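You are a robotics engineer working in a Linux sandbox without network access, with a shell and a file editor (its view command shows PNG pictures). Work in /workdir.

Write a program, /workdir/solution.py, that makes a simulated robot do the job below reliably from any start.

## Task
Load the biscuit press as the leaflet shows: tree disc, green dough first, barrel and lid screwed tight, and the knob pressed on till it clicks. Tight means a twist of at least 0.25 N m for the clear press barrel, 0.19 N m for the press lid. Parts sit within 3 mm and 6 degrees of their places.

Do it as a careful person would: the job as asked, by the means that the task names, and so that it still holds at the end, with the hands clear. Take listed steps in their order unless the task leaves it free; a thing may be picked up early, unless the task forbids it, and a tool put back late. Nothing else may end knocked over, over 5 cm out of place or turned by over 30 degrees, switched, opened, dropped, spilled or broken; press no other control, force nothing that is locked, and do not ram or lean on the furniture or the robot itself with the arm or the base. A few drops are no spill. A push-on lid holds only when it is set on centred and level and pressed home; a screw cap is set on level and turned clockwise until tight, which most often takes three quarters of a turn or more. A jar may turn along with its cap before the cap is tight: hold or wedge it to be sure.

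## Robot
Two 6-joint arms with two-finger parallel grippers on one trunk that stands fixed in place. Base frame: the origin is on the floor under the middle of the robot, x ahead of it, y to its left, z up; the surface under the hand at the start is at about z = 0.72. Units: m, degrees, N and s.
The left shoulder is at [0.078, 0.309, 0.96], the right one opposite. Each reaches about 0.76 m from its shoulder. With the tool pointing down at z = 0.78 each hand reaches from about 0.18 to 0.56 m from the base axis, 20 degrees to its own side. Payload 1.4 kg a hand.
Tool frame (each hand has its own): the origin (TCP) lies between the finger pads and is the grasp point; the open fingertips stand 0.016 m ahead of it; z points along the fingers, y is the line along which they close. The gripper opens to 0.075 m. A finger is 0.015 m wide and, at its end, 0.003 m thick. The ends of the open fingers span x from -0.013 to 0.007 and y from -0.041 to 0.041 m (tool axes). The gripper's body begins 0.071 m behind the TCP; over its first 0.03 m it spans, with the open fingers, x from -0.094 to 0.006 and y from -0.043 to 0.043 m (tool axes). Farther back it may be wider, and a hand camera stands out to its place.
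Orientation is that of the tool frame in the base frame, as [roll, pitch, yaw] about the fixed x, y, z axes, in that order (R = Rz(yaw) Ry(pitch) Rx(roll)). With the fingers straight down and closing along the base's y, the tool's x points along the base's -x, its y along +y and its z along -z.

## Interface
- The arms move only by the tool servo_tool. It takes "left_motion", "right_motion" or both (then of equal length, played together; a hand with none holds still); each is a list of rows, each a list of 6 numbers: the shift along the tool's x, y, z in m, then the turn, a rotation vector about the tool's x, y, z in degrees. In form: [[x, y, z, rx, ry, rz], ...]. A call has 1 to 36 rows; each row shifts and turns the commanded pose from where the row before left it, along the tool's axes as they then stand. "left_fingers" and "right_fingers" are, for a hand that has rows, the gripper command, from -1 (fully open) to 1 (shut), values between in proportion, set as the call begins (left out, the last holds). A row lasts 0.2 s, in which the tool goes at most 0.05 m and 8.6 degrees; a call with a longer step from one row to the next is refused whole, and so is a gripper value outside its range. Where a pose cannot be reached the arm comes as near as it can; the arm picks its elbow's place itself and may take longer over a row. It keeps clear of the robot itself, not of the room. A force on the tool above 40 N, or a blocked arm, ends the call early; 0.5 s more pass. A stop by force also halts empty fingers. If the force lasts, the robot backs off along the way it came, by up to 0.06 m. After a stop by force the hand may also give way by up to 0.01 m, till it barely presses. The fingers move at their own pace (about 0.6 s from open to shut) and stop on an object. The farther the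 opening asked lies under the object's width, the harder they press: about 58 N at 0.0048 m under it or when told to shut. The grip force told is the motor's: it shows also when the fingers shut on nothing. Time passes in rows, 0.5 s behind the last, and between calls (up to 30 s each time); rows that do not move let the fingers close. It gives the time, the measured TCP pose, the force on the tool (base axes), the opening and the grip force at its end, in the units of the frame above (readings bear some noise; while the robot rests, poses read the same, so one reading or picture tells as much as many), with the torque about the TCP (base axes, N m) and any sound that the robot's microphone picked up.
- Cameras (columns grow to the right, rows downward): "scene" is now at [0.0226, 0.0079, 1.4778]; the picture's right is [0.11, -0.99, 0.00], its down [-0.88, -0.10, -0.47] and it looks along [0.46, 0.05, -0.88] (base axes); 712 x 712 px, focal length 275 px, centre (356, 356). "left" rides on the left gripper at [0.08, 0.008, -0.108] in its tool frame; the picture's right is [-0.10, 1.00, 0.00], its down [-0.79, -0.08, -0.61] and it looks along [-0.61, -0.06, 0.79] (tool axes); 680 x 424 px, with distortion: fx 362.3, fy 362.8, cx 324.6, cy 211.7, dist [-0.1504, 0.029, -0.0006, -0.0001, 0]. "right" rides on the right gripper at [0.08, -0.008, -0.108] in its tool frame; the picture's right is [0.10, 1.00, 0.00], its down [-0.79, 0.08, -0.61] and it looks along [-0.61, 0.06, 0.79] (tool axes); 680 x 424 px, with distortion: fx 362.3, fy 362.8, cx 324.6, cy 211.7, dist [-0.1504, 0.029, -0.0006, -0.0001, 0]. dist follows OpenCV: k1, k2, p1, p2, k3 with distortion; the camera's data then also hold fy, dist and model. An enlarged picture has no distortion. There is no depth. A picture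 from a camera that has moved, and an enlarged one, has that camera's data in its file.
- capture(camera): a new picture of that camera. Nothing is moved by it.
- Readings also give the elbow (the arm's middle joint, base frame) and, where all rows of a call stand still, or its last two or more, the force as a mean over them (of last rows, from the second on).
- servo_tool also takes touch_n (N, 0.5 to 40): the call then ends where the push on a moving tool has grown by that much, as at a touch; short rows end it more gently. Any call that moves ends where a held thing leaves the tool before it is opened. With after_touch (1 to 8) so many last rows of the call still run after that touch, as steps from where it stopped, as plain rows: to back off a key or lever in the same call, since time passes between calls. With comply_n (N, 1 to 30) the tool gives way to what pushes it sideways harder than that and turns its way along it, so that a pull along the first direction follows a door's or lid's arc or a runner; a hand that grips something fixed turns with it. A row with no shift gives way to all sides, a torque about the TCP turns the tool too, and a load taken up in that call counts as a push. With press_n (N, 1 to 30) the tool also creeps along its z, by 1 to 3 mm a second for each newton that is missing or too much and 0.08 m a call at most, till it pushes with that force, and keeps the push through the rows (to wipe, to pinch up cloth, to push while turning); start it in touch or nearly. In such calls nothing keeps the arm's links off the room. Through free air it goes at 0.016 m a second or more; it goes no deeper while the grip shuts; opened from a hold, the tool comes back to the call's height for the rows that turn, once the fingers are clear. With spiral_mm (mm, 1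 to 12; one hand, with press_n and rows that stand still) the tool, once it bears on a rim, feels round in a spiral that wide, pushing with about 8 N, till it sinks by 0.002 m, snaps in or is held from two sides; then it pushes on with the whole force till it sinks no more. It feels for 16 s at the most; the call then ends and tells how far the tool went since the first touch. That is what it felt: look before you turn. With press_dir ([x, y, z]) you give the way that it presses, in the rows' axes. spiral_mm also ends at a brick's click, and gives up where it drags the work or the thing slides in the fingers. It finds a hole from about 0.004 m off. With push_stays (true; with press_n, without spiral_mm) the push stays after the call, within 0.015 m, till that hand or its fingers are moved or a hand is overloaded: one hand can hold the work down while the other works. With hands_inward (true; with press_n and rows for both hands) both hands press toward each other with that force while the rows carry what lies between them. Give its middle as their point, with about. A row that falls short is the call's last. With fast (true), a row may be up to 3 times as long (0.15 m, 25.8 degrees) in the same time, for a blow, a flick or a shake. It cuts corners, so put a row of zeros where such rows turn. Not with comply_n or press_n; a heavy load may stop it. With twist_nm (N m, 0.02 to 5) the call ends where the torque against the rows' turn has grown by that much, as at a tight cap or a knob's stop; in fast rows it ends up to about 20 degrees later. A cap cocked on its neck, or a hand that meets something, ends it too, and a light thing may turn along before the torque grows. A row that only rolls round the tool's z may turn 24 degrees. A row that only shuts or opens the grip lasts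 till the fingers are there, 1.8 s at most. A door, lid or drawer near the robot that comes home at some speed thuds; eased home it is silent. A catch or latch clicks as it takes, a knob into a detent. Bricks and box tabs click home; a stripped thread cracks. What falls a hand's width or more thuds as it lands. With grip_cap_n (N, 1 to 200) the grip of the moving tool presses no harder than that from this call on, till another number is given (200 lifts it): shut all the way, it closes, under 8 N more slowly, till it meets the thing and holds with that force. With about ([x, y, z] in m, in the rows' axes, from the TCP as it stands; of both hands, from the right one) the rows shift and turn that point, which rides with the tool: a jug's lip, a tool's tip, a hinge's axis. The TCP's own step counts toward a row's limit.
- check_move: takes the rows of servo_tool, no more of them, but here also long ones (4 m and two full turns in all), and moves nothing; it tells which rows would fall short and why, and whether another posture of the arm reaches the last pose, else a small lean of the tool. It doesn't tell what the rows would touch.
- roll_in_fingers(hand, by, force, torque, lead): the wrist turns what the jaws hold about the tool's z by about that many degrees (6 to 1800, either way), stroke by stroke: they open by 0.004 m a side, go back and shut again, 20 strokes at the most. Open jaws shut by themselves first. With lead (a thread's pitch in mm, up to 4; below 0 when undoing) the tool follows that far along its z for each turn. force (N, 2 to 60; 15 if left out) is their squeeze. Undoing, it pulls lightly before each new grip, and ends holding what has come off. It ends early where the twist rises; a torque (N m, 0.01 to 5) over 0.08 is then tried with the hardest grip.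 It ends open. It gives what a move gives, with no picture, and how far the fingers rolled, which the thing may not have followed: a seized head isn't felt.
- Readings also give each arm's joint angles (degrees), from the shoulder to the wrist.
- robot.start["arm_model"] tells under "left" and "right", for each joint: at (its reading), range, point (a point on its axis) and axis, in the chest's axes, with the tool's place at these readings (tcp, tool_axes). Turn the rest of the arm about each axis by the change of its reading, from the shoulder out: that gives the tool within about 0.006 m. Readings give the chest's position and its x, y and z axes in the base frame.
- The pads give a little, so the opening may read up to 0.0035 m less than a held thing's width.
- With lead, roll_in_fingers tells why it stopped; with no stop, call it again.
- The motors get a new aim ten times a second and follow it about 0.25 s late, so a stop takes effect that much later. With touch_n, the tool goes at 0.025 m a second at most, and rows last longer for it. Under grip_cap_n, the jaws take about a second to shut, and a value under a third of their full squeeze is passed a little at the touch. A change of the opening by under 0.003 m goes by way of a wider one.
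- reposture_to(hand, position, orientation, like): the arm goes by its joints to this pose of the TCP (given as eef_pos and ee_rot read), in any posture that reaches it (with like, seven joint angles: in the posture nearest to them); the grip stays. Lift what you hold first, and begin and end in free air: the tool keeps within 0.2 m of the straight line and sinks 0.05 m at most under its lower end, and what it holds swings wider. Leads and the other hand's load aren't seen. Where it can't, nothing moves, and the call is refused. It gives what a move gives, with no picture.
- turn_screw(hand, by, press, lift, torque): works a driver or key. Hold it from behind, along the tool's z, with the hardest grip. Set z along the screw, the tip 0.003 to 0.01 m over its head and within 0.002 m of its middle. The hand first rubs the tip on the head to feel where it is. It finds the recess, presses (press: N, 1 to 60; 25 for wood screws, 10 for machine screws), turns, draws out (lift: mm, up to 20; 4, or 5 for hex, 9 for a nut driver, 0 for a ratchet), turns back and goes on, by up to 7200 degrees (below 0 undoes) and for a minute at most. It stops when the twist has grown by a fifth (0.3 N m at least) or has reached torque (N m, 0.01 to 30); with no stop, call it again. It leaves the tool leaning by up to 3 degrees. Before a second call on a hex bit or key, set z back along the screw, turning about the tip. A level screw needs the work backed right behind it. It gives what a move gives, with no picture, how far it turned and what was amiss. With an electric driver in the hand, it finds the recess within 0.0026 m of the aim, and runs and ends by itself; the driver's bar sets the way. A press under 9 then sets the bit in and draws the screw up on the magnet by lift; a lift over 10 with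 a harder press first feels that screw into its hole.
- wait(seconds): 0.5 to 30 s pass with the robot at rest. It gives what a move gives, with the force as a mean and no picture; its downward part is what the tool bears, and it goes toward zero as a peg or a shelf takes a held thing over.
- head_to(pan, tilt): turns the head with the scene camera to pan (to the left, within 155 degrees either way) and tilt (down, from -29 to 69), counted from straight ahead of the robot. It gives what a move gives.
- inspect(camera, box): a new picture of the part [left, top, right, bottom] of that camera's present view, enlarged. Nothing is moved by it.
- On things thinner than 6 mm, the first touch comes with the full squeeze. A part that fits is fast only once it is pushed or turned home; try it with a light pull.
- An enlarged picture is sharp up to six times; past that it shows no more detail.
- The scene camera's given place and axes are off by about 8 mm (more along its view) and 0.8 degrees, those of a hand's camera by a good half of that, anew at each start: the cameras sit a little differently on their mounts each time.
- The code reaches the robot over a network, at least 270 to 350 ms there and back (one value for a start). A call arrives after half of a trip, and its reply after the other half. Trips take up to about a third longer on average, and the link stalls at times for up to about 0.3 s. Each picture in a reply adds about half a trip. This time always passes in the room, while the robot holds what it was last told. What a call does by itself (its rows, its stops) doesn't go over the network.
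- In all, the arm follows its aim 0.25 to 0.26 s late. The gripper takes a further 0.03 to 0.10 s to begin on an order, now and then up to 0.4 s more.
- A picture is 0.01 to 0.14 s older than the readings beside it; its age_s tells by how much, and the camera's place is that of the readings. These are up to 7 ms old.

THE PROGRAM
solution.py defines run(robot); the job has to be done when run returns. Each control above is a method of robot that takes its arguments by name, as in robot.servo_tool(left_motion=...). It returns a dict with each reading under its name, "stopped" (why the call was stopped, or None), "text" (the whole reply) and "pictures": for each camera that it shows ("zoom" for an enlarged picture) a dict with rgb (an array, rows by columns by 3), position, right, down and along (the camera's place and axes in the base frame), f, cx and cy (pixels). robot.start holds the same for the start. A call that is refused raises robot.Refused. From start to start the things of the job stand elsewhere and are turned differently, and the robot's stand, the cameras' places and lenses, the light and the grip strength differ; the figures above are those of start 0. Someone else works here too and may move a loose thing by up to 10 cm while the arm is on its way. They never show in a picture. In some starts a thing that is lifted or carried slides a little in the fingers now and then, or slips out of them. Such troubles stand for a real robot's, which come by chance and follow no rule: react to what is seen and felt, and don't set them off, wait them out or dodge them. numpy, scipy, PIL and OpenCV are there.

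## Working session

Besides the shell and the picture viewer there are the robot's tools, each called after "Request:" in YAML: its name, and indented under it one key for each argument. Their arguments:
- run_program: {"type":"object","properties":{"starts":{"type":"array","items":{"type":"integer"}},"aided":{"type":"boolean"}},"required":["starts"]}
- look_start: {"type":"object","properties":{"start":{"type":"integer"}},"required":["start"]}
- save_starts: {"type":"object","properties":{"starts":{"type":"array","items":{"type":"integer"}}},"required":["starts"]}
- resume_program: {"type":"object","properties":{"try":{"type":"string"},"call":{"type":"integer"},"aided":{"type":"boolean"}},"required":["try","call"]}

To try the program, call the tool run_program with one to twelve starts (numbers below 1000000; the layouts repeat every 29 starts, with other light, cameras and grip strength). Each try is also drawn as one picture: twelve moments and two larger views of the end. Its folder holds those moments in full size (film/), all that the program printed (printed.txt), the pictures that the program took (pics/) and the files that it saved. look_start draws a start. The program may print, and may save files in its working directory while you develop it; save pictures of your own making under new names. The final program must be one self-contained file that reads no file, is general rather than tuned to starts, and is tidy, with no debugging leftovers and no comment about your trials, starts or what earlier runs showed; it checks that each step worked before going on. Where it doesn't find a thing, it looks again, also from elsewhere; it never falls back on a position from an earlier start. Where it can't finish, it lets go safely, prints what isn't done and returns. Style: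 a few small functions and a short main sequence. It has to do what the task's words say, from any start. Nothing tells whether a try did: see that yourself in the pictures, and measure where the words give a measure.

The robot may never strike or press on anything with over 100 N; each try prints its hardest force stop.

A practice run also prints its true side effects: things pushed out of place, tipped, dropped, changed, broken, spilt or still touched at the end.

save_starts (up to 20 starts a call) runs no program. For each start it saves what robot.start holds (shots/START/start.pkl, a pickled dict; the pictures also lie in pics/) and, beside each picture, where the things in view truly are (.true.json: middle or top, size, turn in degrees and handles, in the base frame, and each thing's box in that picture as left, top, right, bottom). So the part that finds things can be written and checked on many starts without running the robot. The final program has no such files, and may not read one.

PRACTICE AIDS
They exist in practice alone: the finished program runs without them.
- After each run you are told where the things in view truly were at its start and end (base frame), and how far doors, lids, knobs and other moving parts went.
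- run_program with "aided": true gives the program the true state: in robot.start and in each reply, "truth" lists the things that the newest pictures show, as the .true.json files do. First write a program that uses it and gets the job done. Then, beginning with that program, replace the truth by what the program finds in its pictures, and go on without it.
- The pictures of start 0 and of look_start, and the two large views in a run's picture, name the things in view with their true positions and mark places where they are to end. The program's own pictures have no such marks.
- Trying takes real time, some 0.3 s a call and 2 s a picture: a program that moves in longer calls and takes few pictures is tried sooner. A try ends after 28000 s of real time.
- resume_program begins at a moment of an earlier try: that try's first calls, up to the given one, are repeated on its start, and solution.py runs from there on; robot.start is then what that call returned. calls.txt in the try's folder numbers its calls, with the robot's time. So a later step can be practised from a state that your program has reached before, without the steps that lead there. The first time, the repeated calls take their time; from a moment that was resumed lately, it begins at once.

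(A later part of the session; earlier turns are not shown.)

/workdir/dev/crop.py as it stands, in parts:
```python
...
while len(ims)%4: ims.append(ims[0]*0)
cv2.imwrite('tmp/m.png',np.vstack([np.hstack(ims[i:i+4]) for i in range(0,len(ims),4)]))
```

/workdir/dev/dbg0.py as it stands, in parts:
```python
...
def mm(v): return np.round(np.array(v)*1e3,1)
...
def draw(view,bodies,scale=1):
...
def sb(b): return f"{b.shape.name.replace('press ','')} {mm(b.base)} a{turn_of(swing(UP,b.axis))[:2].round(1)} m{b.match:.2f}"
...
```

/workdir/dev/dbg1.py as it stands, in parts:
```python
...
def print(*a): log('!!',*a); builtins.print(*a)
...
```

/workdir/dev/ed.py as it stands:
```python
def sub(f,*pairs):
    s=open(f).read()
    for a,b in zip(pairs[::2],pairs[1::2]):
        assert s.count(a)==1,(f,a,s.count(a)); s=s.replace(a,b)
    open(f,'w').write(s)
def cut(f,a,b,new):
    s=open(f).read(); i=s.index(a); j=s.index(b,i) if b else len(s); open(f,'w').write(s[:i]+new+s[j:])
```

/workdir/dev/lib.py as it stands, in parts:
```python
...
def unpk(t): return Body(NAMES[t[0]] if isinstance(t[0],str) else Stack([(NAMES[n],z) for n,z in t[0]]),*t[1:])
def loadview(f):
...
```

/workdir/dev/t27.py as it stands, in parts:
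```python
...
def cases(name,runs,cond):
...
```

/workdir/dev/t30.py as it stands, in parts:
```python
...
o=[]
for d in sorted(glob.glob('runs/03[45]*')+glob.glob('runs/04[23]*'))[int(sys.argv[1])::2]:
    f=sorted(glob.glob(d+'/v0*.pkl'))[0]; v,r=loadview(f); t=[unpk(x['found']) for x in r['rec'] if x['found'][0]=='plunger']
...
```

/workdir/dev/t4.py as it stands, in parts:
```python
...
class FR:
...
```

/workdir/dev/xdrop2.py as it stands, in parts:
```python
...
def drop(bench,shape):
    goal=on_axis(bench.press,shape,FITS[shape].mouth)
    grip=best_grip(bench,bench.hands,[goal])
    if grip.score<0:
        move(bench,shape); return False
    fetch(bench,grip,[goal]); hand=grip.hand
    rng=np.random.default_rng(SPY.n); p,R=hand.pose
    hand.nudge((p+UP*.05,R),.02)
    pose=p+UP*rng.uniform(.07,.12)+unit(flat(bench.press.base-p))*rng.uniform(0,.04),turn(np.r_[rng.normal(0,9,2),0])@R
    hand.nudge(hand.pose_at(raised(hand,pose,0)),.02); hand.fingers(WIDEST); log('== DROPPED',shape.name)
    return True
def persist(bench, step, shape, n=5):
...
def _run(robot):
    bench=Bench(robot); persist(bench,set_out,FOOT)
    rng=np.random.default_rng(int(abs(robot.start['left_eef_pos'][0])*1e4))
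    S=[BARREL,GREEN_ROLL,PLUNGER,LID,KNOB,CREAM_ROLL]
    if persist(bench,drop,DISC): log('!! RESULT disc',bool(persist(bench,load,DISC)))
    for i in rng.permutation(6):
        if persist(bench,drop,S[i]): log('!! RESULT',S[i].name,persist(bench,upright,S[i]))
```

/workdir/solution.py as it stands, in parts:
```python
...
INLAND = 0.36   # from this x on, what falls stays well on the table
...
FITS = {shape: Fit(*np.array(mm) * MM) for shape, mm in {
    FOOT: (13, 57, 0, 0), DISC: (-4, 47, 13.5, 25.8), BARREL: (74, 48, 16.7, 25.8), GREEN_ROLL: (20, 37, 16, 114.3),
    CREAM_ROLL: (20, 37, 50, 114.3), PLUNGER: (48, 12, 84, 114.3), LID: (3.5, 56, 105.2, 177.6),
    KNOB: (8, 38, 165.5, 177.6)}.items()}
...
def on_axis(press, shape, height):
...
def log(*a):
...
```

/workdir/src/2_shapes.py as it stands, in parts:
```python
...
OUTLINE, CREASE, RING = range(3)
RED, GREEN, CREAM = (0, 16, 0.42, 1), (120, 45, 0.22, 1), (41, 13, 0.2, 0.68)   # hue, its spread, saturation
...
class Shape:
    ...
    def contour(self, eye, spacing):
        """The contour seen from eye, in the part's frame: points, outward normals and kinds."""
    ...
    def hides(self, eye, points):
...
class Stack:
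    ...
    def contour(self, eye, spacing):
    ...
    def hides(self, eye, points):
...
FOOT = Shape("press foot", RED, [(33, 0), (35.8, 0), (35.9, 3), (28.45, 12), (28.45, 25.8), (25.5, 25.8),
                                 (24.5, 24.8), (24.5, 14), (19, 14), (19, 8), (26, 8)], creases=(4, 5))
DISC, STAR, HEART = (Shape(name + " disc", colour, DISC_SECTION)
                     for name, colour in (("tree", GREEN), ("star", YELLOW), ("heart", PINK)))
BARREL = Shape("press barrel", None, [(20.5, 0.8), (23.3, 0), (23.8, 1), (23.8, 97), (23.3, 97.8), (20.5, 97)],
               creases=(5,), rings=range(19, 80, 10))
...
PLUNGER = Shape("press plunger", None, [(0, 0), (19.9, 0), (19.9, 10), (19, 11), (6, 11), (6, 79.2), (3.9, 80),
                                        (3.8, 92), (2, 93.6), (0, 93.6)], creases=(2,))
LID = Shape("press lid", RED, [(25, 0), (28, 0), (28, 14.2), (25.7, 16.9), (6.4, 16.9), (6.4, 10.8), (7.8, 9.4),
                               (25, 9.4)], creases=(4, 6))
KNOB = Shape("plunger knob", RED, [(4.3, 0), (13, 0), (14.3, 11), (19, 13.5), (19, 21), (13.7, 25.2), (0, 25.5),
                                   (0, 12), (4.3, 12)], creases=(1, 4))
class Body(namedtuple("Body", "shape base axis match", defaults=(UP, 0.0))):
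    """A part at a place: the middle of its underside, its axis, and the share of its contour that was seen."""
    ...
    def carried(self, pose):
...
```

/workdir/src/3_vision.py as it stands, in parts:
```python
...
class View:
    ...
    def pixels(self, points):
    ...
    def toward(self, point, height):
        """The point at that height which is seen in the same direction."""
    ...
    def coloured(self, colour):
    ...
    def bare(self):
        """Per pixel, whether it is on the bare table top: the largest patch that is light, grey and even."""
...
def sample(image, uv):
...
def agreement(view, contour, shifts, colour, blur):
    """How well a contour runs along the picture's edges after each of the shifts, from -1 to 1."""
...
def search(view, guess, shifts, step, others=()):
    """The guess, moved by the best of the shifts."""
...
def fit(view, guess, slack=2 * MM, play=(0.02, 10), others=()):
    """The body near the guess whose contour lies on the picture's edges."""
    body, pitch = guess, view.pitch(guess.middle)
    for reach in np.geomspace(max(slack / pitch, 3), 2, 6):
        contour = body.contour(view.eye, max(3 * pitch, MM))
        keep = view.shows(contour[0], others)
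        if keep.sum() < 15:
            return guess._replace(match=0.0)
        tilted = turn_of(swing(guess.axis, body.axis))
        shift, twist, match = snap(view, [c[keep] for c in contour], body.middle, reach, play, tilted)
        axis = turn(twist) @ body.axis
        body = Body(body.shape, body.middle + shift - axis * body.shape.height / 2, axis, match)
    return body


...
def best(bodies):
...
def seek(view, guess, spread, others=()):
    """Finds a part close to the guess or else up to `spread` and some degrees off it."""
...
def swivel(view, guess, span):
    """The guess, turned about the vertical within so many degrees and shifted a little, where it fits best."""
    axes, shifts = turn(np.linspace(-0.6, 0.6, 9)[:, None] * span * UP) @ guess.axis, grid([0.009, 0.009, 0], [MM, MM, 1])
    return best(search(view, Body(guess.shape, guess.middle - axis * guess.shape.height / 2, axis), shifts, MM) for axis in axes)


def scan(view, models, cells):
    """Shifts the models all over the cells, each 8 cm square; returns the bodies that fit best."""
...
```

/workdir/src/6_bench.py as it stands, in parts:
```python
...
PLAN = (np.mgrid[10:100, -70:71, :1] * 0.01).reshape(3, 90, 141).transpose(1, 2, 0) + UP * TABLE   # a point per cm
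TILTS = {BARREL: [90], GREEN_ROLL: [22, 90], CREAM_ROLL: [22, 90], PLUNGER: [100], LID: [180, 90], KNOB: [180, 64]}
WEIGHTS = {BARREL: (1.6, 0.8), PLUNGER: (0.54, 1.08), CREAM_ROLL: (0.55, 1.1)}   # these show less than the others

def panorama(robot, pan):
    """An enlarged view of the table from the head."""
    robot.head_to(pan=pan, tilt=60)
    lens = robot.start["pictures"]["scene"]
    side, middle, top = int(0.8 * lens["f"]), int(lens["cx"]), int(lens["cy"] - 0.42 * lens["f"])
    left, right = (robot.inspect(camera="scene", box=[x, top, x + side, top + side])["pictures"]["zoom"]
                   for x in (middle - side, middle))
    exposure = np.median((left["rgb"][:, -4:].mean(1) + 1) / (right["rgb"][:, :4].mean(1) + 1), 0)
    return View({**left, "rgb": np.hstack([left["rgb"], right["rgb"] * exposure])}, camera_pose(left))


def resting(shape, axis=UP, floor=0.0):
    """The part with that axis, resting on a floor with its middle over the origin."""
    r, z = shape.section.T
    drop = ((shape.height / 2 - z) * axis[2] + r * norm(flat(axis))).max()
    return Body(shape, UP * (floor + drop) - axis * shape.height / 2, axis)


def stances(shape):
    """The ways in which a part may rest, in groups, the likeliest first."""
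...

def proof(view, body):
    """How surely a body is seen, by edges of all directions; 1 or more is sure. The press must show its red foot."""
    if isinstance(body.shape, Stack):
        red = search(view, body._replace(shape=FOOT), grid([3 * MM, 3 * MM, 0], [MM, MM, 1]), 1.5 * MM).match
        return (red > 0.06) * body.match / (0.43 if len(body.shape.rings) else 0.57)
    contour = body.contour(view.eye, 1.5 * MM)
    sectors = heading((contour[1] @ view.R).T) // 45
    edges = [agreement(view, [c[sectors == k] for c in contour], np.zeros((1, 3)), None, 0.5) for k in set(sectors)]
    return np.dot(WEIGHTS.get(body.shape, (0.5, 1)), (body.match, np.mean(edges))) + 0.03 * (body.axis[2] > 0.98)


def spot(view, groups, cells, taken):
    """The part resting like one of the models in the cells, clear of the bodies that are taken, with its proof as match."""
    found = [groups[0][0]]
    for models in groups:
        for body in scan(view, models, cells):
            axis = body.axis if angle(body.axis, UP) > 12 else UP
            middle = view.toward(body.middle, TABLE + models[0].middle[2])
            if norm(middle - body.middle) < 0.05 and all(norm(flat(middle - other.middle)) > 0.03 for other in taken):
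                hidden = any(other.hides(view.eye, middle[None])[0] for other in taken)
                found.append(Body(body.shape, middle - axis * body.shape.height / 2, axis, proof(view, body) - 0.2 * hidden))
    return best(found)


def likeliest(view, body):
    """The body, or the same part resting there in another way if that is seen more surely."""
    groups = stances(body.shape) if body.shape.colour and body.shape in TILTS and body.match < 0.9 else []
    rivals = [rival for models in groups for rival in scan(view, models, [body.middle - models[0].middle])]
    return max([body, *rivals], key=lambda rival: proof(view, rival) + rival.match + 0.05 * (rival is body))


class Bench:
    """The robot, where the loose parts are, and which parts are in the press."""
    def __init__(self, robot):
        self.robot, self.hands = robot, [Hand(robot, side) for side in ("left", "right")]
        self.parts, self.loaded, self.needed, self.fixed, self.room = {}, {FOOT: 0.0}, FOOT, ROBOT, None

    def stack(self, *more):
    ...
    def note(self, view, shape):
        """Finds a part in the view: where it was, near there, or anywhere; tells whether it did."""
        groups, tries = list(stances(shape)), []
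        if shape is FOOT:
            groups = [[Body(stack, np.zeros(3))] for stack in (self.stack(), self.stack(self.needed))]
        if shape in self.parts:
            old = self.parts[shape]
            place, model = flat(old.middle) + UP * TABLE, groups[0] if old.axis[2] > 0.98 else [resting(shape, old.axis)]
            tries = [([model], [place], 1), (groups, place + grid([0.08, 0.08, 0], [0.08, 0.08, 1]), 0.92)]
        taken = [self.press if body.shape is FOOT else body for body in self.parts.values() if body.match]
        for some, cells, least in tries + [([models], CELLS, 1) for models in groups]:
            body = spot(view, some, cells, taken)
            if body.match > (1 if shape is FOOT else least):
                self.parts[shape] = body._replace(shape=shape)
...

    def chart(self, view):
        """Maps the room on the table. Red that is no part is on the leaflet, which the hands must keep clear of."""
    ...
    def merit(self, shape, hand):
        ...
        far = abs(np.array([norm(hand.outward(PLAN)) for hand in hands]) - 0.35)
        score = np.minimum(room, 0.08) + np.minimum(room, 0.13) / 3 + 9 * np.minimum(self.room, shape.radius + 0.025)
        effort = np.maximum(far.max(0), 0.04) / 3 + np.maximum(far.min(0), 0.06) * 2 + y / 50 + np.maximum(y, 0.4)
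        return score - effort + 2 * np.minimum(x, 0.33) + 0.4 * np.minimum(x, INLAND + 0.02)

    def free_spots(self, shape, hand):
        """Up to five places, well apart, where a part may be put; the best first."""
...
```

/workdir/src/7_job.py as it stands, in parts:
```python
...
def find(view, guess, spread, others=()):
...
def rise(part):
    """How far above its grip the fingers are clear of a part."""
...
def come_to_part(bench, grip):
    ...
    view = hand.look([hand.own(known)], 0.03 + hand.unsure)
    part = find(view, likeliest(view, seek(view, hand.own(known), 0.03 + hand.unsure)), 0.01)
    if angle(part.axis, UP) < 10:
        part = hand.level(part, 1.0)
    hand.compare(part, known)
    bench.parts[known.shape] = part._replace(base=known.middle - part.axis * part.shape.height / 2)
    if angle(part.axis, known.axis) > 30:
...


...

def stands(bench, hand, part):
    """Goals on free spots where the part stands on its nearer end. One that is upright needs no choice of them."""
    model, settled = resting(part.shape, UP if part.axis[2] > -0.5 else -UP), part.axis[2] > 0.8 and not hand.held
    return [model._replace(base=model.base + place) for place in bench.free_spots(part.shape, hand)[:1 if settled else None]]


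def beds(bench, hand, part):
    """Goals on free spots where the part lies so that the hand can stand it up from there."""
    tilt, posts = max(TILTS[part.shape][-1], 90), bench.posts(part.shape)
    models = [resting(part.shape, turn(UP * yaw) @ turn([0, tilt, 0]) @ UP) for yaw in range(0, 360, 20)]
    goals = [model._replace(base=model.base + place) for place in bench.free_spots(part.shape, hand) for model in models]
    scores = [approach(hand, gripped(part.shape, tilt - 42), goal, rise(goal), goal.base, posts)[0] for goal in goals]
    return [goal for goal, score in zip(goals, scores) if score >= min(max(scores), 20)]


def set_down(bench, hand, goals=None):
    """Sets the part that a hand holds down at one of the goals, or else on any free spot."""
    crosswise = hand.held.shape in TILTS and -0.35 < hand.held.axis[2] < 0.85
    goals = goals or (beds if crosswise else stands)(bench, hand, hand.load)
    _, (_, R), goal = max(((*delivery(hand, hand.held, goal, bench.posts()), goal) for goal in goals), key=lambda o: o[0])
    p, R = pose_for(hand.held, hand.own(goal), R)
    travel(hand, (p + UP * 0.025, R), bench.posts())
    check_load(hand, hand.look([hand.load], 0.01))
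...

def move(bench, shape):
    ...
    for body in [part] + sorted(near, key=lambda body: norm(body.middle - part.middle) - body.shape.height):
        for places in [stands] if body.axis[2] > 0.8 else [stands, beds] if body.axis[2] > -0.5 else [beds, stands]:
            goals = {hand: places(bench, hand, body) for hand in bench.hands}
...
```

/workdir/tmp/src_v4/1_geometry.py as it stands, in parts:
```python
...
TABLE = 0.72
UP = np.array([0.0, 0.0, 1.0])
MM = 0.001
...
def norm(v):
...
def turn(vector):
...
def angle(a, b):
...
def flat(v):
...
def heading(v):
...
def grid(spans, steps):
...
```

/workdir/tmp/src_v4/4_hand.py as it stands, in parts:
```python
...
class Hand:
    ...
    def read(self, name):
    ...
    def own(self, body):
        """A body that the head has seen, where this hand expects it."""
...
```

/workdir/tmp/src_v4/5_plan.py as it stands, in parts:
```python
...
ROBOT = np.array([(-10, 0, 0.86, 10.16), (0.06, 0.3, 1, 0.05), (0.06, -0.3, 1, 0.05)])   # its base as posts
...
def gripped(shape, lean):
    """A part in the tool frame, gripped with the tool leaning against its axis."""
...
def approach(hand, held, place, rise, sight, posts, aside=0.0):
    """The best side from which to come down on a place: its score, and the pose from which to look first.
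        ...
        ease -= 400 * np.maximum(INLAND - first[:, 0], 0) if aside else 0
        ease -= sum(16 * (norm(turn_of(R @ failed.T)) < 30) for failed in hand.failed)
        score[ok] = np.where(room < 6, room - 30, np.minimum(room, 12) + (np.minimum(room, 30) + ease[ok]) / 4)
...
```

```bash
cd /workdir; python3 - <<'E'
exec(open('dev/ed.py').read())
cut('src/6_bench.py','TILTS = {','\n\ndef panorama','''TILTS = {DISC: [26], BARREL: [90], GREEN_ROLL: [22, 90], CREAM_ROLL: [22, 90], PLUNGER: [100], LID: [180, 90],
         KNOB: [180, 64]}   # how a part that has fallen may come to rest
WEIGHTS = {BARREL: (1.6, 0.8, 0, 0), PLUNGER: (0.97, 0.48, 0.48, -1), CREAM_ROLL: (0.55, 1.1, 0, 0)}   # for proof()
''')
cut('src/6_bench.py','def proof(','def likeliest','''def proof(view, body):
    """How surely a body is seen; 1 or more is sure. The press must show its red foot, the plunger no colour."""
    if isinstance(body.shape, Stack):
        red = search(view, body._replace(shape=FOOT), grid([3 * MM, 3 * MM, 0], [MM, MM, 1]), 1.5 * MM).match
        return (red > 0.06) * body.match / (0.43 if len(body.shape.rings) else 0.57)
    points, normals, kinds = body.contour(view.eye, 1.5 * MM)
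    sectors = heading((normals @ view.R).T) // 45
    every, *each = [agreement(view, (points[some], normals[some], kinds[some]), np.zeros((1, 3)), None, 0.5)[0]
                    for some in [slice(None)] + [sectors == k for k in set(sectors)]]
    inside = sample(view.rgb, view.pixels(points - 2 * MM * normals)[None])[0][kinds == OUTLINE] + 1
    signs = body.match, np.mean(each), every, np.mean(1 - inside.min(1) / inside.max(1))
    return np.dot(WEIGHTS.get(body.shape, (0.5, 1, 0, 0)), signs) + 0.03 * (body.axis[2] > 0.98)


def spot(view, groups, cells, taken, vain):
    """The part, resting like one of the models in the cells, with its proof as match.

    It is not where other bodies have taken the place, and less likely behind them or where a hand has looked in vain."""
    found = [groups[0][0]]
    for models in groups:
        for body in scan(view, models, cells):
            axis = body.axis if angle(body.axis, UP) > 12 else UP
            middle = view.toward(body.middle, TABLE + models[0].middle[2])
            if norm(middle - body.middle) < 0.05 and all(norm(flat(middle - other.middle)) > 0.03 for other in taken):
                doubts = [other.hides(view.eye, middle[None])[0] for other in taken]
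                doubts += [other.shape is body.shape and norm(middle - other.middle) < 0.02 for other in vain]
                found.append(centred(body.shape, middle, axis, proof(view, body) - 0.2 * any(doubts)))
    return best(found)


''')
sub('src/6_bench.py','spot(view, some, cells, taken)','spot(view, some, cells, taken, self.vain)',
'''        self.parts, self.loaded, self.needed, self.fixed, self.room = {}, {FOOT: 0.0}, FOOT, ROBOT, None
''','''        self.parts, self.vain = {}, []                # loose parts as the head sees them; those no hand found there
        self.loaded, self.needed = {FOOT: 0.0}, FOOT  # the heights of the parts in the press; the next one
        self.fixed, self.room = ROBOT, None           # other obstacles; how far the table is bare around each point
''',
'    return Body(shape, UP * (floor + drop) - axis * shape.height / 2, axis)','    return centred(shape, UP * (floor + drop), axis)')
open('src/2_shapes.py','a').write('''def centred(shape, middle, axis, match=0.0):
    return Body(shape, middle - axis * shape.height / 2, axis, match)


''')
sub('src/3_vision.py','''        axis = turn(twist) @ body.axis
        body = Body(body.shape, body.middle + shift - axis * body.shape.height / 2, axis, match)
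''','''        body = centred(body.shape, body.middle + shift, turn(twist) @ body.axis, match)
''','Body(guess.shape, guess.middle - axis * guess.shape.height / 2, axis)','centred(guess.shape, guess.middle, axis)')
sub('src/5_plan.py','''        ease -= sum(16''','''        ease -= 150 * abs(R[:, 2, 1]) + sum(16''')
cut('src/7_job.py','def stands(','def set_down(','''def stands(bench, hand, part):
    """Upright goals on free spots. A part that stands already needs no choice of them."""
    spots = bench.free_spots(part.shape, hand)
    return [Body(part.shape, place) for place in spots[:1 if part.axis[2] > 0.8 and not hand.held else None]]


def beds(bench, hand, part, tilt=None):
    """Goals on free spots where the part lies so that a hand can turn it on toward upright from there."""
    tilt, posts = tilt or max(TILTS[part.shape][-1], 90), bench.posts(part.shape)
    axes = [turn(UP * yaw) @ turn([0, tilt, 0]) @ UP for yaw in range(0, 360 if tilt < 180 else 1, 20)]
    goals = [resting(part.shape, axis).carried((place, np.eye(3)))
             for place in bench.free_spots(part.shape, hand) for axis in axes]
    scores = [max(approach(either, gripped(part.shape, tilt - 44), goal, rise(goal), goal.base, posts)[0]
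                  for either in bench.hands) for goal in goals]
    return [goal for goal, score in zip(goals, scores) if score >= min(max(scores), 25)]


def headstands(bench, hand, part):
    return beds(bench, hand, part, 180)


''')
sub('src/7_job.py','''    crosswise = hand.held.shape in TILTS and -0.35 < hand.held.axis[2] < 0.85
    goals = goals or (beds if crosswise else stands)(bench, hand, hand.load)
''','''    lean = angle(hand.held.axis, -UP) * (hand.held.shape in TILTS)
    goals = goals or (stands if lean < 70 else beds if lean < 150 else headstands)(bench, hand, hand.load)
''','else [beds, stands]:','else [beds, headstands]:',
'''    part = find(view, likeliest(view, seek(view, hand.own(known), 0.03 + hand.unsure)), 0.01)
''','''    bench.vain.append(known)
    part = find(view, likeliest(view, seek(view, hand.own(known), 0.03 + hand.unsure)), 0.01)
    bench.vain.pop()
''','part._replace(base=known.middle - part.axis * part.shape.height / 2)','centred(part.shape, known.middle, part.axis, part.match)')
E
cat > dev/t20.py <<'E'
exec(open('/workdir/dev/t27.py').read().split("if __name")[0])
for f,v,c,y,t in cases('tree',sorted(glob.glob('runs/04[3]*')),lambda t:10<t<170):
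    t0=time.time(); cell=flat(c)+UP*TABLE; b=spot(v,list(stances(DISC)),cell+grid([.08,.08,0],[.08,.08,1]),[],[])
    g=spot(v,list(stances(GREEN_ROLL)),[cell],[],[])
    print(f[5:],t,sb(b),mm(b.middle-c),round(time.time()-t0,1),'as roll',round(g.match,2))
for d in sorted(glob.glob('runs/042*')):
    v,r=loadview(sorted(glob.glob(d+'/v0*.pkl'))[0]); B={x['found'][0]:unpk(x['found']) for x in r['rec']}
    print(d[5:],*[sb(spot(v,list(stances(DISC)),[flat(B[n].base)+UP*TABLE],[],[]))[-22:] for n in ('tree','green')])
E
python3 dev/t20.py; python3 dev/t24.py runs/043_start33/v413.pkl runs/043_start44/v204.pkl
```

```text
043_start33/v062.pkl 28 tree disc [658.3  97.9 730.3] a[-16.2 -20.5] m1.29 [24.8  4.2 -0.6] 1.0 as roll 1.14
043_start33/v065.pkl 28 tree disc [646.9  95.8 730.3] a[-15.3 -20.6] m1.29 [13.5  2.1 -0.6] 1.0 as roll 1.18
043_start33/v070.pkl 28 tree disc [646.3  92.1 730.3] a[-14.4 -16.7] m1.10 [13.  -1.6 -0.6] 1.0 as roll 0.98
043_start33/v075.pkl 28 tree disc [643.   96.8 730.3] a[-14.7 -23.5] m1.02 [ 9.5  3.1 -0.6] 1.1 as roll 1.04
043_start33/v080.pkl 28 tree disc [ 0.  0. 20.] a[0. 0.] m0.00 [-633.   -94.  -710.8] 0.2 as roll 0.0
043_start33/v085.pkl 28 tree disc [652.6  95.5 730.3] a[-16.1 -20.4] m1.29 [19.2  1.9 -0.6] 1.0 as roll 1.17
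043_start33/v085.pkl 28 tree disc [652.6  95.5 730.3] a[-16.1 -20.4] m1.29 [19.2  1.9 -0.6] 1.1 as roll 1.17
043_start35/v054.pkl 30 tree disc [341.1  94.5 730.3] a[ 21.  -18.2] m1.21 [ 2.7  6.1 -9.6] 1.0 as roll 0.94
043_start36/v058.pkl 28 tree disc [383.3 106.  730.6] a[-22.5 -42.2] m1.13 [-3.5 10.4 -8.6] 0.9 as roll 1.07
043_start36/v061.pkl 28 tree disc [397.3 102.3 730.6] a[-12.1 -44.5] m1.19 [10.4  6.6 -8.6] 0.9 as roll 1.04
043_start36/v066.pkl 28 tree disc [384.   81.4 730.3] a[26.9 -5.6] m1.10 [ -2.1 -15.2  -8.6] 0.8 as roll 0.97
043_start36/v071.pkl 28 tree disc [ 0.  0. 20.] a[0. 0.] m0.00 [-386.   -96.  -718.8] 0.6 as roll 0.0
043_start36/v076.pkl 28 tree disc [359.4 121.1 730.3] a[27.9 -2.2] m1.06 [-26.6  24.5  -8.6] 0.8 as roll 0.89
043_start36/v081.pkl 28 tree disc [391.  106.  730.5] a[-16.4 -42.1] m1.16 [ 4.2 10.3 -8.6] 0.9 as roll 1.07
043_start36/v081.pkl 28 tree disc [391.  106.  730.5] a[-16.4 -42.1] m1.16 [ 4.2 10.3 -8.6] 0.9 as roll 1.07
043_start38/v063.pkl 27 tree disc [443.7 346.7 730.3] a[25.4 -0.2] m1.05 [-13.3   8.1  -8.6] 0.9 as roll 0.93
043_start38/v066.pkl 27 tree disc [455.1 354.8 730.3] a[24.4 -1.5] m1.15 [-1.9 16.2 -8.6] 0.9 as roll 0.98
043_start38/v071.pkl 27 tree disc [448.2 344.3 730.3] a[27.5 -6.7] m0.82 [-8.9  5.7 -8.6] 0.8 as roll 0.79
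043_start38/v076.pkl 27 tree disc [444.8 345.7 730.3] a[27.4 -6.9] m1.03 [-12.3   7.1  -8.6] 0.7 as roll 0.85
043_start38/v081.pkl 27 tree disc [441.3 373.5 730.3] a[29.4 -3.9] m0.90 [-15.7  34.9  -8.6] 0.9 as roll 0.72
043_start38/v086.pkl 27 tree disc [447.7 351.7 730.6] a[ 13.7 -46.3] m1.01 [-10.2  13.5  -8.6] 0.8 as roll 0.92
043_start38/v086.pkl 27 tree disc [447.7 351.7 730.6] a[ 13.7 -46.3] m1.01 [-10.2  13.5  -8.6] 0.9 as roll 0.92
043_start39/v060.pkl 16 tree disc [410.7 161.4 730.2] a[14.4  6.3] m1.02 [ 9.8 -9.9 -4.6] 0.8 as roll 0.93
043_start39/v063.pkl 16 tree disc [395.2 157.6 730.2] a[14.4  7.6] m1.02 [ -5.6 -13.7  -4.6] 0.8 as roll 0.94
043_start39/v068.pkl 16 tree disc [407.8 157.  730.2] a[12.8  2.8] m1.09 [  6.9 -14.3  -4.6] 0.7 as roll 1.11
043_start39/v073.pkl 16 tree disc [419.9 150.9 730.2] a[11.3  8. ] m0.98 [ 19.  -20.4  -4.6] 0.7 as roll 0.73
043_start39/v078.pkl 16 tree disc [427.8 151.1 730.2] a[ 6.1 18.2] m0.90 [ 27.2 -20.   -4.6] 0.8 as roll 0.48
043_start39/v083.pkl 16 tree disc [403.2 157.8 730.2] a[14.6  7.2] m1.07 [  2.3 -13.5  -4.6] 0.8 as roll 1.02
043_start39/v083.pkl 16 tree disc [403.2 157.8 730.2] a[14.6  7.2] m1.07 [  2.3 -13.5  -4.6] 0.8 as roll 1.02
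043_start41/v059.pkl 26 tree disc [415.  313.  730.7] a[  4.9 -51.7] m1.11 [-3.  -1.1 -7.6] 0.8 as roll 1.06
043_start41/v062.pkl 26 tree disc [413.8 313.5 730.3] a[23.9  3.1] m1.27 [-3.1 -1.  -7.6] 0.8 as roll 1.13
043_start41/v067.pkl 26 tree disc [409.9 310.3 730.6] a[ -2.6 -48.9] m1.12 [-8.  -3.6 -7.6] 0.8 as roll 1.08
043_start41/v072.pkl 26 tree disc [415.6 302.9 730.3] a[26.7 -1.3] m1.16 [ -1.5 -11.7  -7.6] 0.7 as roll 0.87
043_start41/v077.pkl 26 tree disc [387.8 331.6 730.3] a[26.5 -0.1] m0.97 [-29.2  17.   -7.6] 0.9 as roll 0.82
043_start41/v082.pkl 26 tree disc [414.8 313.2 730.3] a[22.9  3.4] m1.23 [-2.2 -1.3 -7.6] 0.9 as roll 1.1
043_start41/v082.pkl 26 tree disc [414.8 313.2 730.3] a[22.9  3.4] m1.23 [-2.2 -1.3 -7.6] 0.9 as roll 1.1
043_start44/v076.pkl 25 tree disc [272.8 157.9 730.3] a[25.3  9.5] m1.28 [-13.   15.4  -7.6] 1.0 as roll 1.12
043_start46/v037.pkl 28 tree disc [364.4  92.1 730.3] a[26.5  2.8] m1.27 [ 4.5 -5.4 -8.6] 0.9 as roll 1.2
043_start46/v037.pkl 28 tree disc [364.4  92.1 730.3] a[26.5  2.8] m1.27 [ 4.5 -5.4 -8.6] 0.9 as roll 1.2
042_start0  730.2] a[0. 0.] m1.29 ] a[-24.   -9.1] m1.23
042_start12  730.2] a[0. 0.] m1.35 ] a[ -6.3 -38.4] m0.99
042_start15  740. ] a[0. 0.] m1.30 ] a[-16.5 -39. ] m1.20
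042_start16  740. ] a[0. 0.] m1.32 ] a[-14.1 -39.5] m0.97
042_start17  730.2] a[0. 0.] m1.28 ] a[-12.6 -28.9] m1.10
042_start18  740. ] a[0. 0.] m1.27 .5] a[42.9  4.2] m1.11
042_start30  740. ] a[0. 0.] m1.18 ] a[-23.8 -21.6] m0.95
042_start31  730.2] a[0. 0.] m1.17 ] a[-22.7 -35.5] m1.03
042_start32  740. ] a[0. 0.] m1.34 ] a[-26.7 -36.5] m1.12
042_start7  740. ] a[0. 0.] m1.17 ] a[ 15.6 -37. ] m0.86
```

```bash
cd /workdir; python3 - <<'E'
exec(open('dev/ed.py').read())
sub('src/6_bench.py','''def spot(view''','''def mistaken(view, body):
    """Whether a green part is more like the other one: the disc has a hole in its middle, the roll has none."""
    core = view.pixels(body.middle + grid([3 * MM, 3 * MM, 0], [MM, MM, 1]))
    return body.shape.colour is GREEN and (sample(view.coloured(GREEN), core[None]).mean() > 0.7) == (body.shape is DISC)


def spot(view''',
'''                doubts += [other.shape is body.shape and norm(middle - other.middle) < 0.02 for other in vain]
                found.append(centred(body.shape, middle, axis, proof(view, body) - 0.2 * any(doubts)))
''','''                doubts += [other.shape is body.shape and norm(middle - other.middle) < 0.02 for other in vain]
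                doubts += [abs(angle(body.axis, UP) - angle(models[0].axis, UP)) > 15]
                sure = proof(view, body) - 0.2 * any(doubts) - 0.5 * mistaken(view, body)
                found.append(centred(body.shape, middle, axis, sure))
''')
E
python3 dev/t20.py | awk '{print}' | cut -c4-130 | sed 's/tree disc \[[^]]*\]//' | awk 'NR<40 && NR%3==1 || NR>=38'; cat dev/t22.py | head -20
```

```text
_start33/v062.pkl 28  a[-16.2 -20.5] m1.29 [24.8  4.2 -0.6] 1.1 as roll 0.64
_start33/v075.pkl 28  a[-14.7 -23.5] m1.02 [ 9.5  3.1 -0.6] 1.0 as roll 0.54
_start33/v085.pkl 28  a[-16.1 -20.4] m1.29 [19.2  1.9 -0.6] 1.0 as roll 0.67
_start36/v061.pkl 28  a[28.4 -5.1] m1.19 [10.8  6.3 -8.6] 0.9 as roll 0.54
_start36/v076.pkl 28  a[27.9 -2.2] m1.06 [-26.6  24.5  -8.6] 0.9 as roll 0.39
_start38/v063.pkl 27  a[25.4 -0.2] m1.05 [-13.3   8.1  -8.6] 0.9 as roll 0.43
_start38/v076.pkl 27  a[27.4 -6.9] m1.03 [-12.3   7.1  -8.6] 0.7 as roll 0.35
_start38/v086.pkl 27  a[28.  -5.7] m1.01 [-9.9 13.4 -8.6] 0.9 as roll 0.39
_start39/v068.pkl 16  a[12.8  2.8] m1.09 [  6.9 -14.3  -4.6] 0.8 as roll 0.61
_start39/v083.pkl 16  a[14.6  7.2] m1.07 [  2.3 -13.5  -4.6] 0.9 as roll 0.52
_start41/v062.pkl 26  a[23.9  3.1] m1.27 [-3.1 -1.  -7.6] 0.8 as roll 0.63
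_start41/v077.pkl 26  a[26.5 -0.1] m0.97 [-29.2  17.   -7.6] 0.9 as roll 0.32
_start44/v076.pkl 25  a[25.3  9.5] m1.28 [-13.   15.4  -7.6] 0.9 as roll 0.62
_start46/v037.pkl 28  a[26.5  2.8] m1.27 [ 4.5 -5.4 -8.6] 1.0 as roll 0.7
_start46/v037.pkl 28  a[26.5  2.8] m1.27 [ 4.5 -5.4 -8.6] 1.0 as roll 0.7
_start0  740. ] a[0. 0.] m1.26 ] a[-24.   -9.1] m0.73
_start12  740. ] a[0. 0.] m1.35 ] a[ -6.3 -38.4] m0.49
_start15  740. ] a[0. 0.] m1.30 ] a[-13.4 -38.6] m0.61
_start16  740. ] a[0. 0.] m1.32 ] a[-19.6 -21.3] m0.45
_start17  740. ] a[0. 0.] m1.26 ] a[-12.6 -28.9] m0.60
_start18  740. ] a[0. 0.] m1.27 ] a[ -8.  -29.7] m0.48
_start30  740. ] a[0. 0.] m1.18 ] a[-23.8 -21.6] m0.45
_start31  740. ] a[0. 0.] m1.09 ] a[-22.7 -35.5] m0.33
_start32  740. ] a[0. 0.] m1.34 ] a[-26.7 -36.5] m0.42
_start7  740. ] a[0. 0.] m1.17 ] a[ 15.6 -37. ] m0.36
# first surveys on all panoramas: proofs and errors
exec(open('/workdir/dev/t4.py').read().split("if __name__")[0])
Bench.park=lambda *a:None
for d in PANOS[int(sys.argv[1])::2]:
    k=int(d.split('start')[1])%29; v,tr=pano(d)
    if 'pano' in str(os.listdir(d)): v.rgb[:,712:]*=np.median(v.rgb[:,708:712].mean(1)/v.rgb[:,712:716].mean(1),0)
    b=Bench(FR(k)); b.views=lambda:[v]; t0=time.time(); b.survey(FOOT); t1=time.time(); P=dict(b.parts); b.survey(FOOT); o=''
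    E={s:p.middle-true_body(tr,s).middle for s,p in P.items() if true_body(tr,s)}; m=np.median(list(E.values()),0)
    for n,s in NAMES.items(): o+=f' {n[:3]}'+(f'{P[s].match*100:.0f}'+(f'/{b.parts[s].match*100:.0f}' if b.parts[s].match<P[s].match-.1 else '')+('!!' if s in E and norm(E[s]-m)>.013 else '')+(f't{angle(P[s].axis,UP):.0f}' if P[s].axis[2]<.99 else '') if s in P else '--')
    print(d.split('start')[1],o,round(t1-t0,1),round(time.time()-t1,1))
```

```bash
cd /workdir; (python3 dev/t22.py 0 & python3 dev/t22.py 1; wait); cat > dev/t31.py <<'E'
exec(open('/workdir/dev/t4.py').read().split("if __name")[0])
ims=[]
for d in sorted(glob.glob('runs/04[23]*')+glob.glob('runs/03[45]*')) if len(sys.argv)<2 else sorted(glob.glob('runs/'+sys.argv[1]+'*')):
    v,r=loadview(sorted(glob.glob(d+'/v0*.pkl'))[0])
    b=Bench(FR(1)); b.parts={unpk(x['found']).shape:unpk(x['found']) for x in r['rec']}
    b.chart(v); im=draw(v,[]); m=v.bare()>0; im[m]=im[m]*[.7,1,.7]
    for h,c in zip(b.hands,[(255,0,0),(0,0,255)]):
        for s in b.free_spots(BARREL,h): cv2.circle(im,tuple(v.pixels(s).astype(int)),12,c,-1)
    cv2.circle(im,tuple(v.pixels(b.free_spots(FOOT,None)[0]).astype(int)),40,(0,255,255),8)
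    im=cv2.resize(im,(340,170),interpolation=cv2.INTER_AREA); cv2.putText(im,d[5:],(3,12),0,.4,(0,0,255)); ims.append(im)
while len(ims)%4: ims.append(ims[0]*0)
cv2.imwrite('tmp/m.png',np.vstack([np.hstack(ims[i:i+4]) for i in range(0,len(ims),4)]))
E
python3 dev/t31.py
```

```text
1  foo144 tre141 sta149 hea140 bar157 gre129 cre151 lid142 kno144 plu152 6.7 1.4
13  foo139 tre134 sta151 hea146 bar173 gre117t14 cre140 lid140 kno143 plu150 6.8 1.1
15  foo151 tre128 sta149 hea144 bar148 gre143 cre139 lid144 kno138 plu158 8.2 1.3
17  foo145 tre139 sta150 hea148 bar160 gre134 cre149 lid144 kno142 plu134 7.5 1.6
6  foo145 tre130 sta149 hea148 bar144 gre134 cre149 lid136 kno134 plu146 6.1 1.1
9  foo146 tre134 sta150 hea143 bar149 gre125 cre108 lid141 kno141 plu153 5.9 1.0
32  foo134 tre130 sta150 hea140 bar149 gre138 cre143 lid145 kno143 plu150 6.9 1.0
37  foo152 tre117 sta151 hea148 bar158 gre130 cre147 lid143 kno141 plu162 6.7 1.0
40  foo139 tre140 sta151 hea149 bar161 gre138 cre138!! lid133 kno145 plu154 6.4 1.0
45  foo144 tre125 sta150 hea144 bar145 gre136 cre148 lid144 kno142 plu159 6.7 1.0
0  foo131 tre128 sta151 hea147 bar136 gre114t21 cre147 lid143 kno136 plu158 6.5 1.3
12  foo148 tre124 sta150 hea138 bar163 gre137 cre156 lid144 kno140 plu150 7.5 1.2
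14  foo146 tre136 sta150 hea145 bar170 gre135 cre150 lid144 kno140 plu155 5.9 1.2
16  foo142 tre133 sta150 hea143 bar138 gre127 cre155 lid144 kno139 plu153 7.2 1.1
4  foo148 tre124 sta151 hea144 bar146 gre129 cre150 lid142 kno142 plu160 7.9 1.0
7  foo146 tre121 sta149 hea146 bar173 gre120 cre134 lid144 kno128 plu147 5.4 1.1
31  foo147 tre106 sta148 hea142 bar142 gre121 cre138 lid143 kno136 plu142 5.8 1.0
34  foo145 tre134 sta151 hea143 bar148 gre131 cre149 lid145 kno142 plu164 6.8 1.0
39  foo156 tre122 sta150 hea142 bar155 gre121 cre129 lid143 kno141 plu157 6.6 1.0
44  foo144 tre122 sta142 hea139 bar150 gre120 cre144 lid144 kno138 plu157 7.3 0.9
47  foo142 tre132 sta150 hea149 bar153 gre142 cre145 lid145 kno141 plu161 6.1 0.9
```

View /workdir/tmp/m.png

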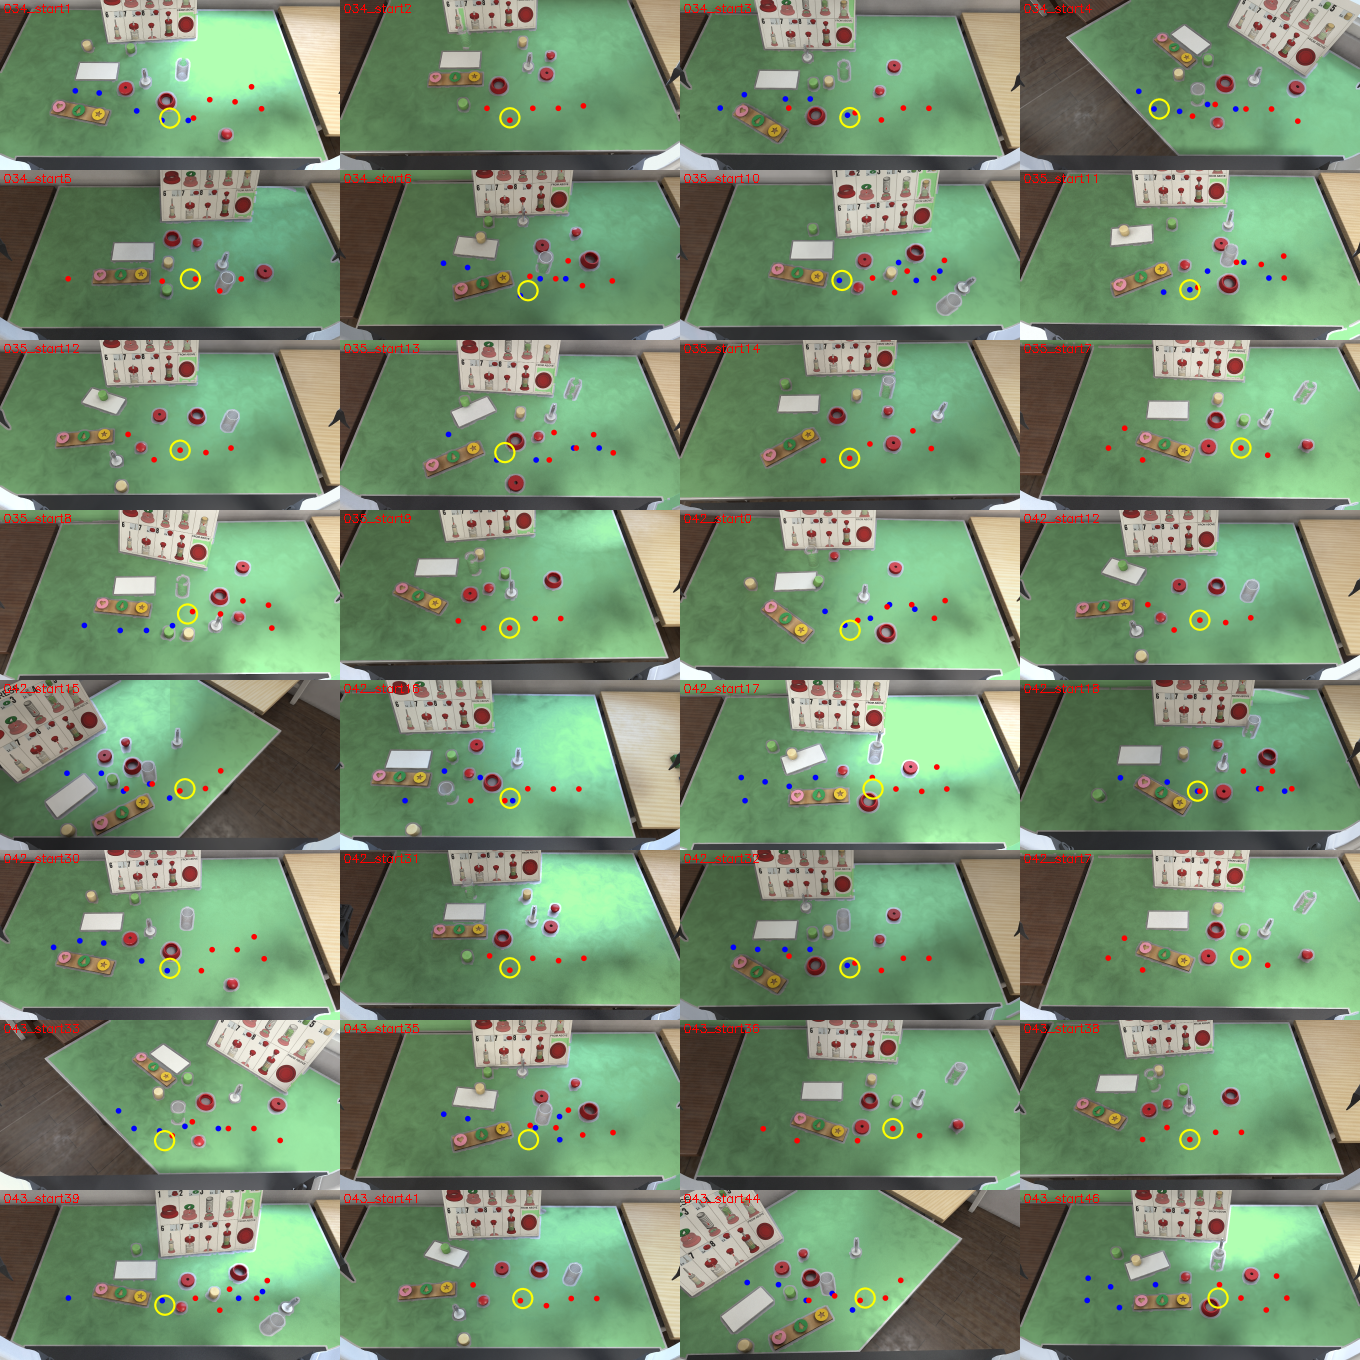

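```bash
cd /workdir; python3 - <<'E'
exec(open('dev/ed.py').read())
sub('src/6_bench.py','''        score = np.minimum(room, 0.08) + np.minimum(room, 0.13) / 3 + 9 * np.minimum(self.room, shape.radius + 0.025)
        effort = np.maximum(far.max(0), 0.04) / 3 + np.maximum(far.min(0), 0.06) * 2 + y / 50 + np.maximum(y, 0.4)
        return score - effort + 2 * np.minimum(x, 0.33) + 0.4 * np.minimum(x, INLAND + 0.02)
''','''        apart = np.minimum(room, 0.08) + np.minimum(room, 0.13) / 3
        bare = 9 * np.minimum(self.room, shape.radius + 0.025) + np.minimum(self.room, 0.09) / 3
        effort = np.maximum(far.max(0), 0.04) / 3 + np.maximum(far.min(0), 0.06) * 2 + y / 50 + np.maximum(y, 0.4)
        return apart + bare - effort + 2 * np.minimum(x, 0.33) + 0.4 * np.minimum(x, INLAND + 0.02)
''')
sub('dev/xdrop2.py','''persist(bench,set_out,FOOT)
''','''persist(bench,drop,FOOT); log('!! RESULT foot',persist(bench,upright,FOOT,2)); persist(bench,set_out,FOOT,2)
''','for i in rng.permutation(6):','for i in (2,):','''    goal=on_axis(bench.press,shape,FITS[shape].mouth)
''','''    goal=on_axis(bench.press,shape,FITS[shape].mouth) if shape is not FOOT else Body(FOOT,bench.free_spots(FOOT,None)[0])
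''')
E
sh mk.sh dev/xdrop2.py; echo "LIMIT=900" >> solution.py
```

```text
(no output)
```

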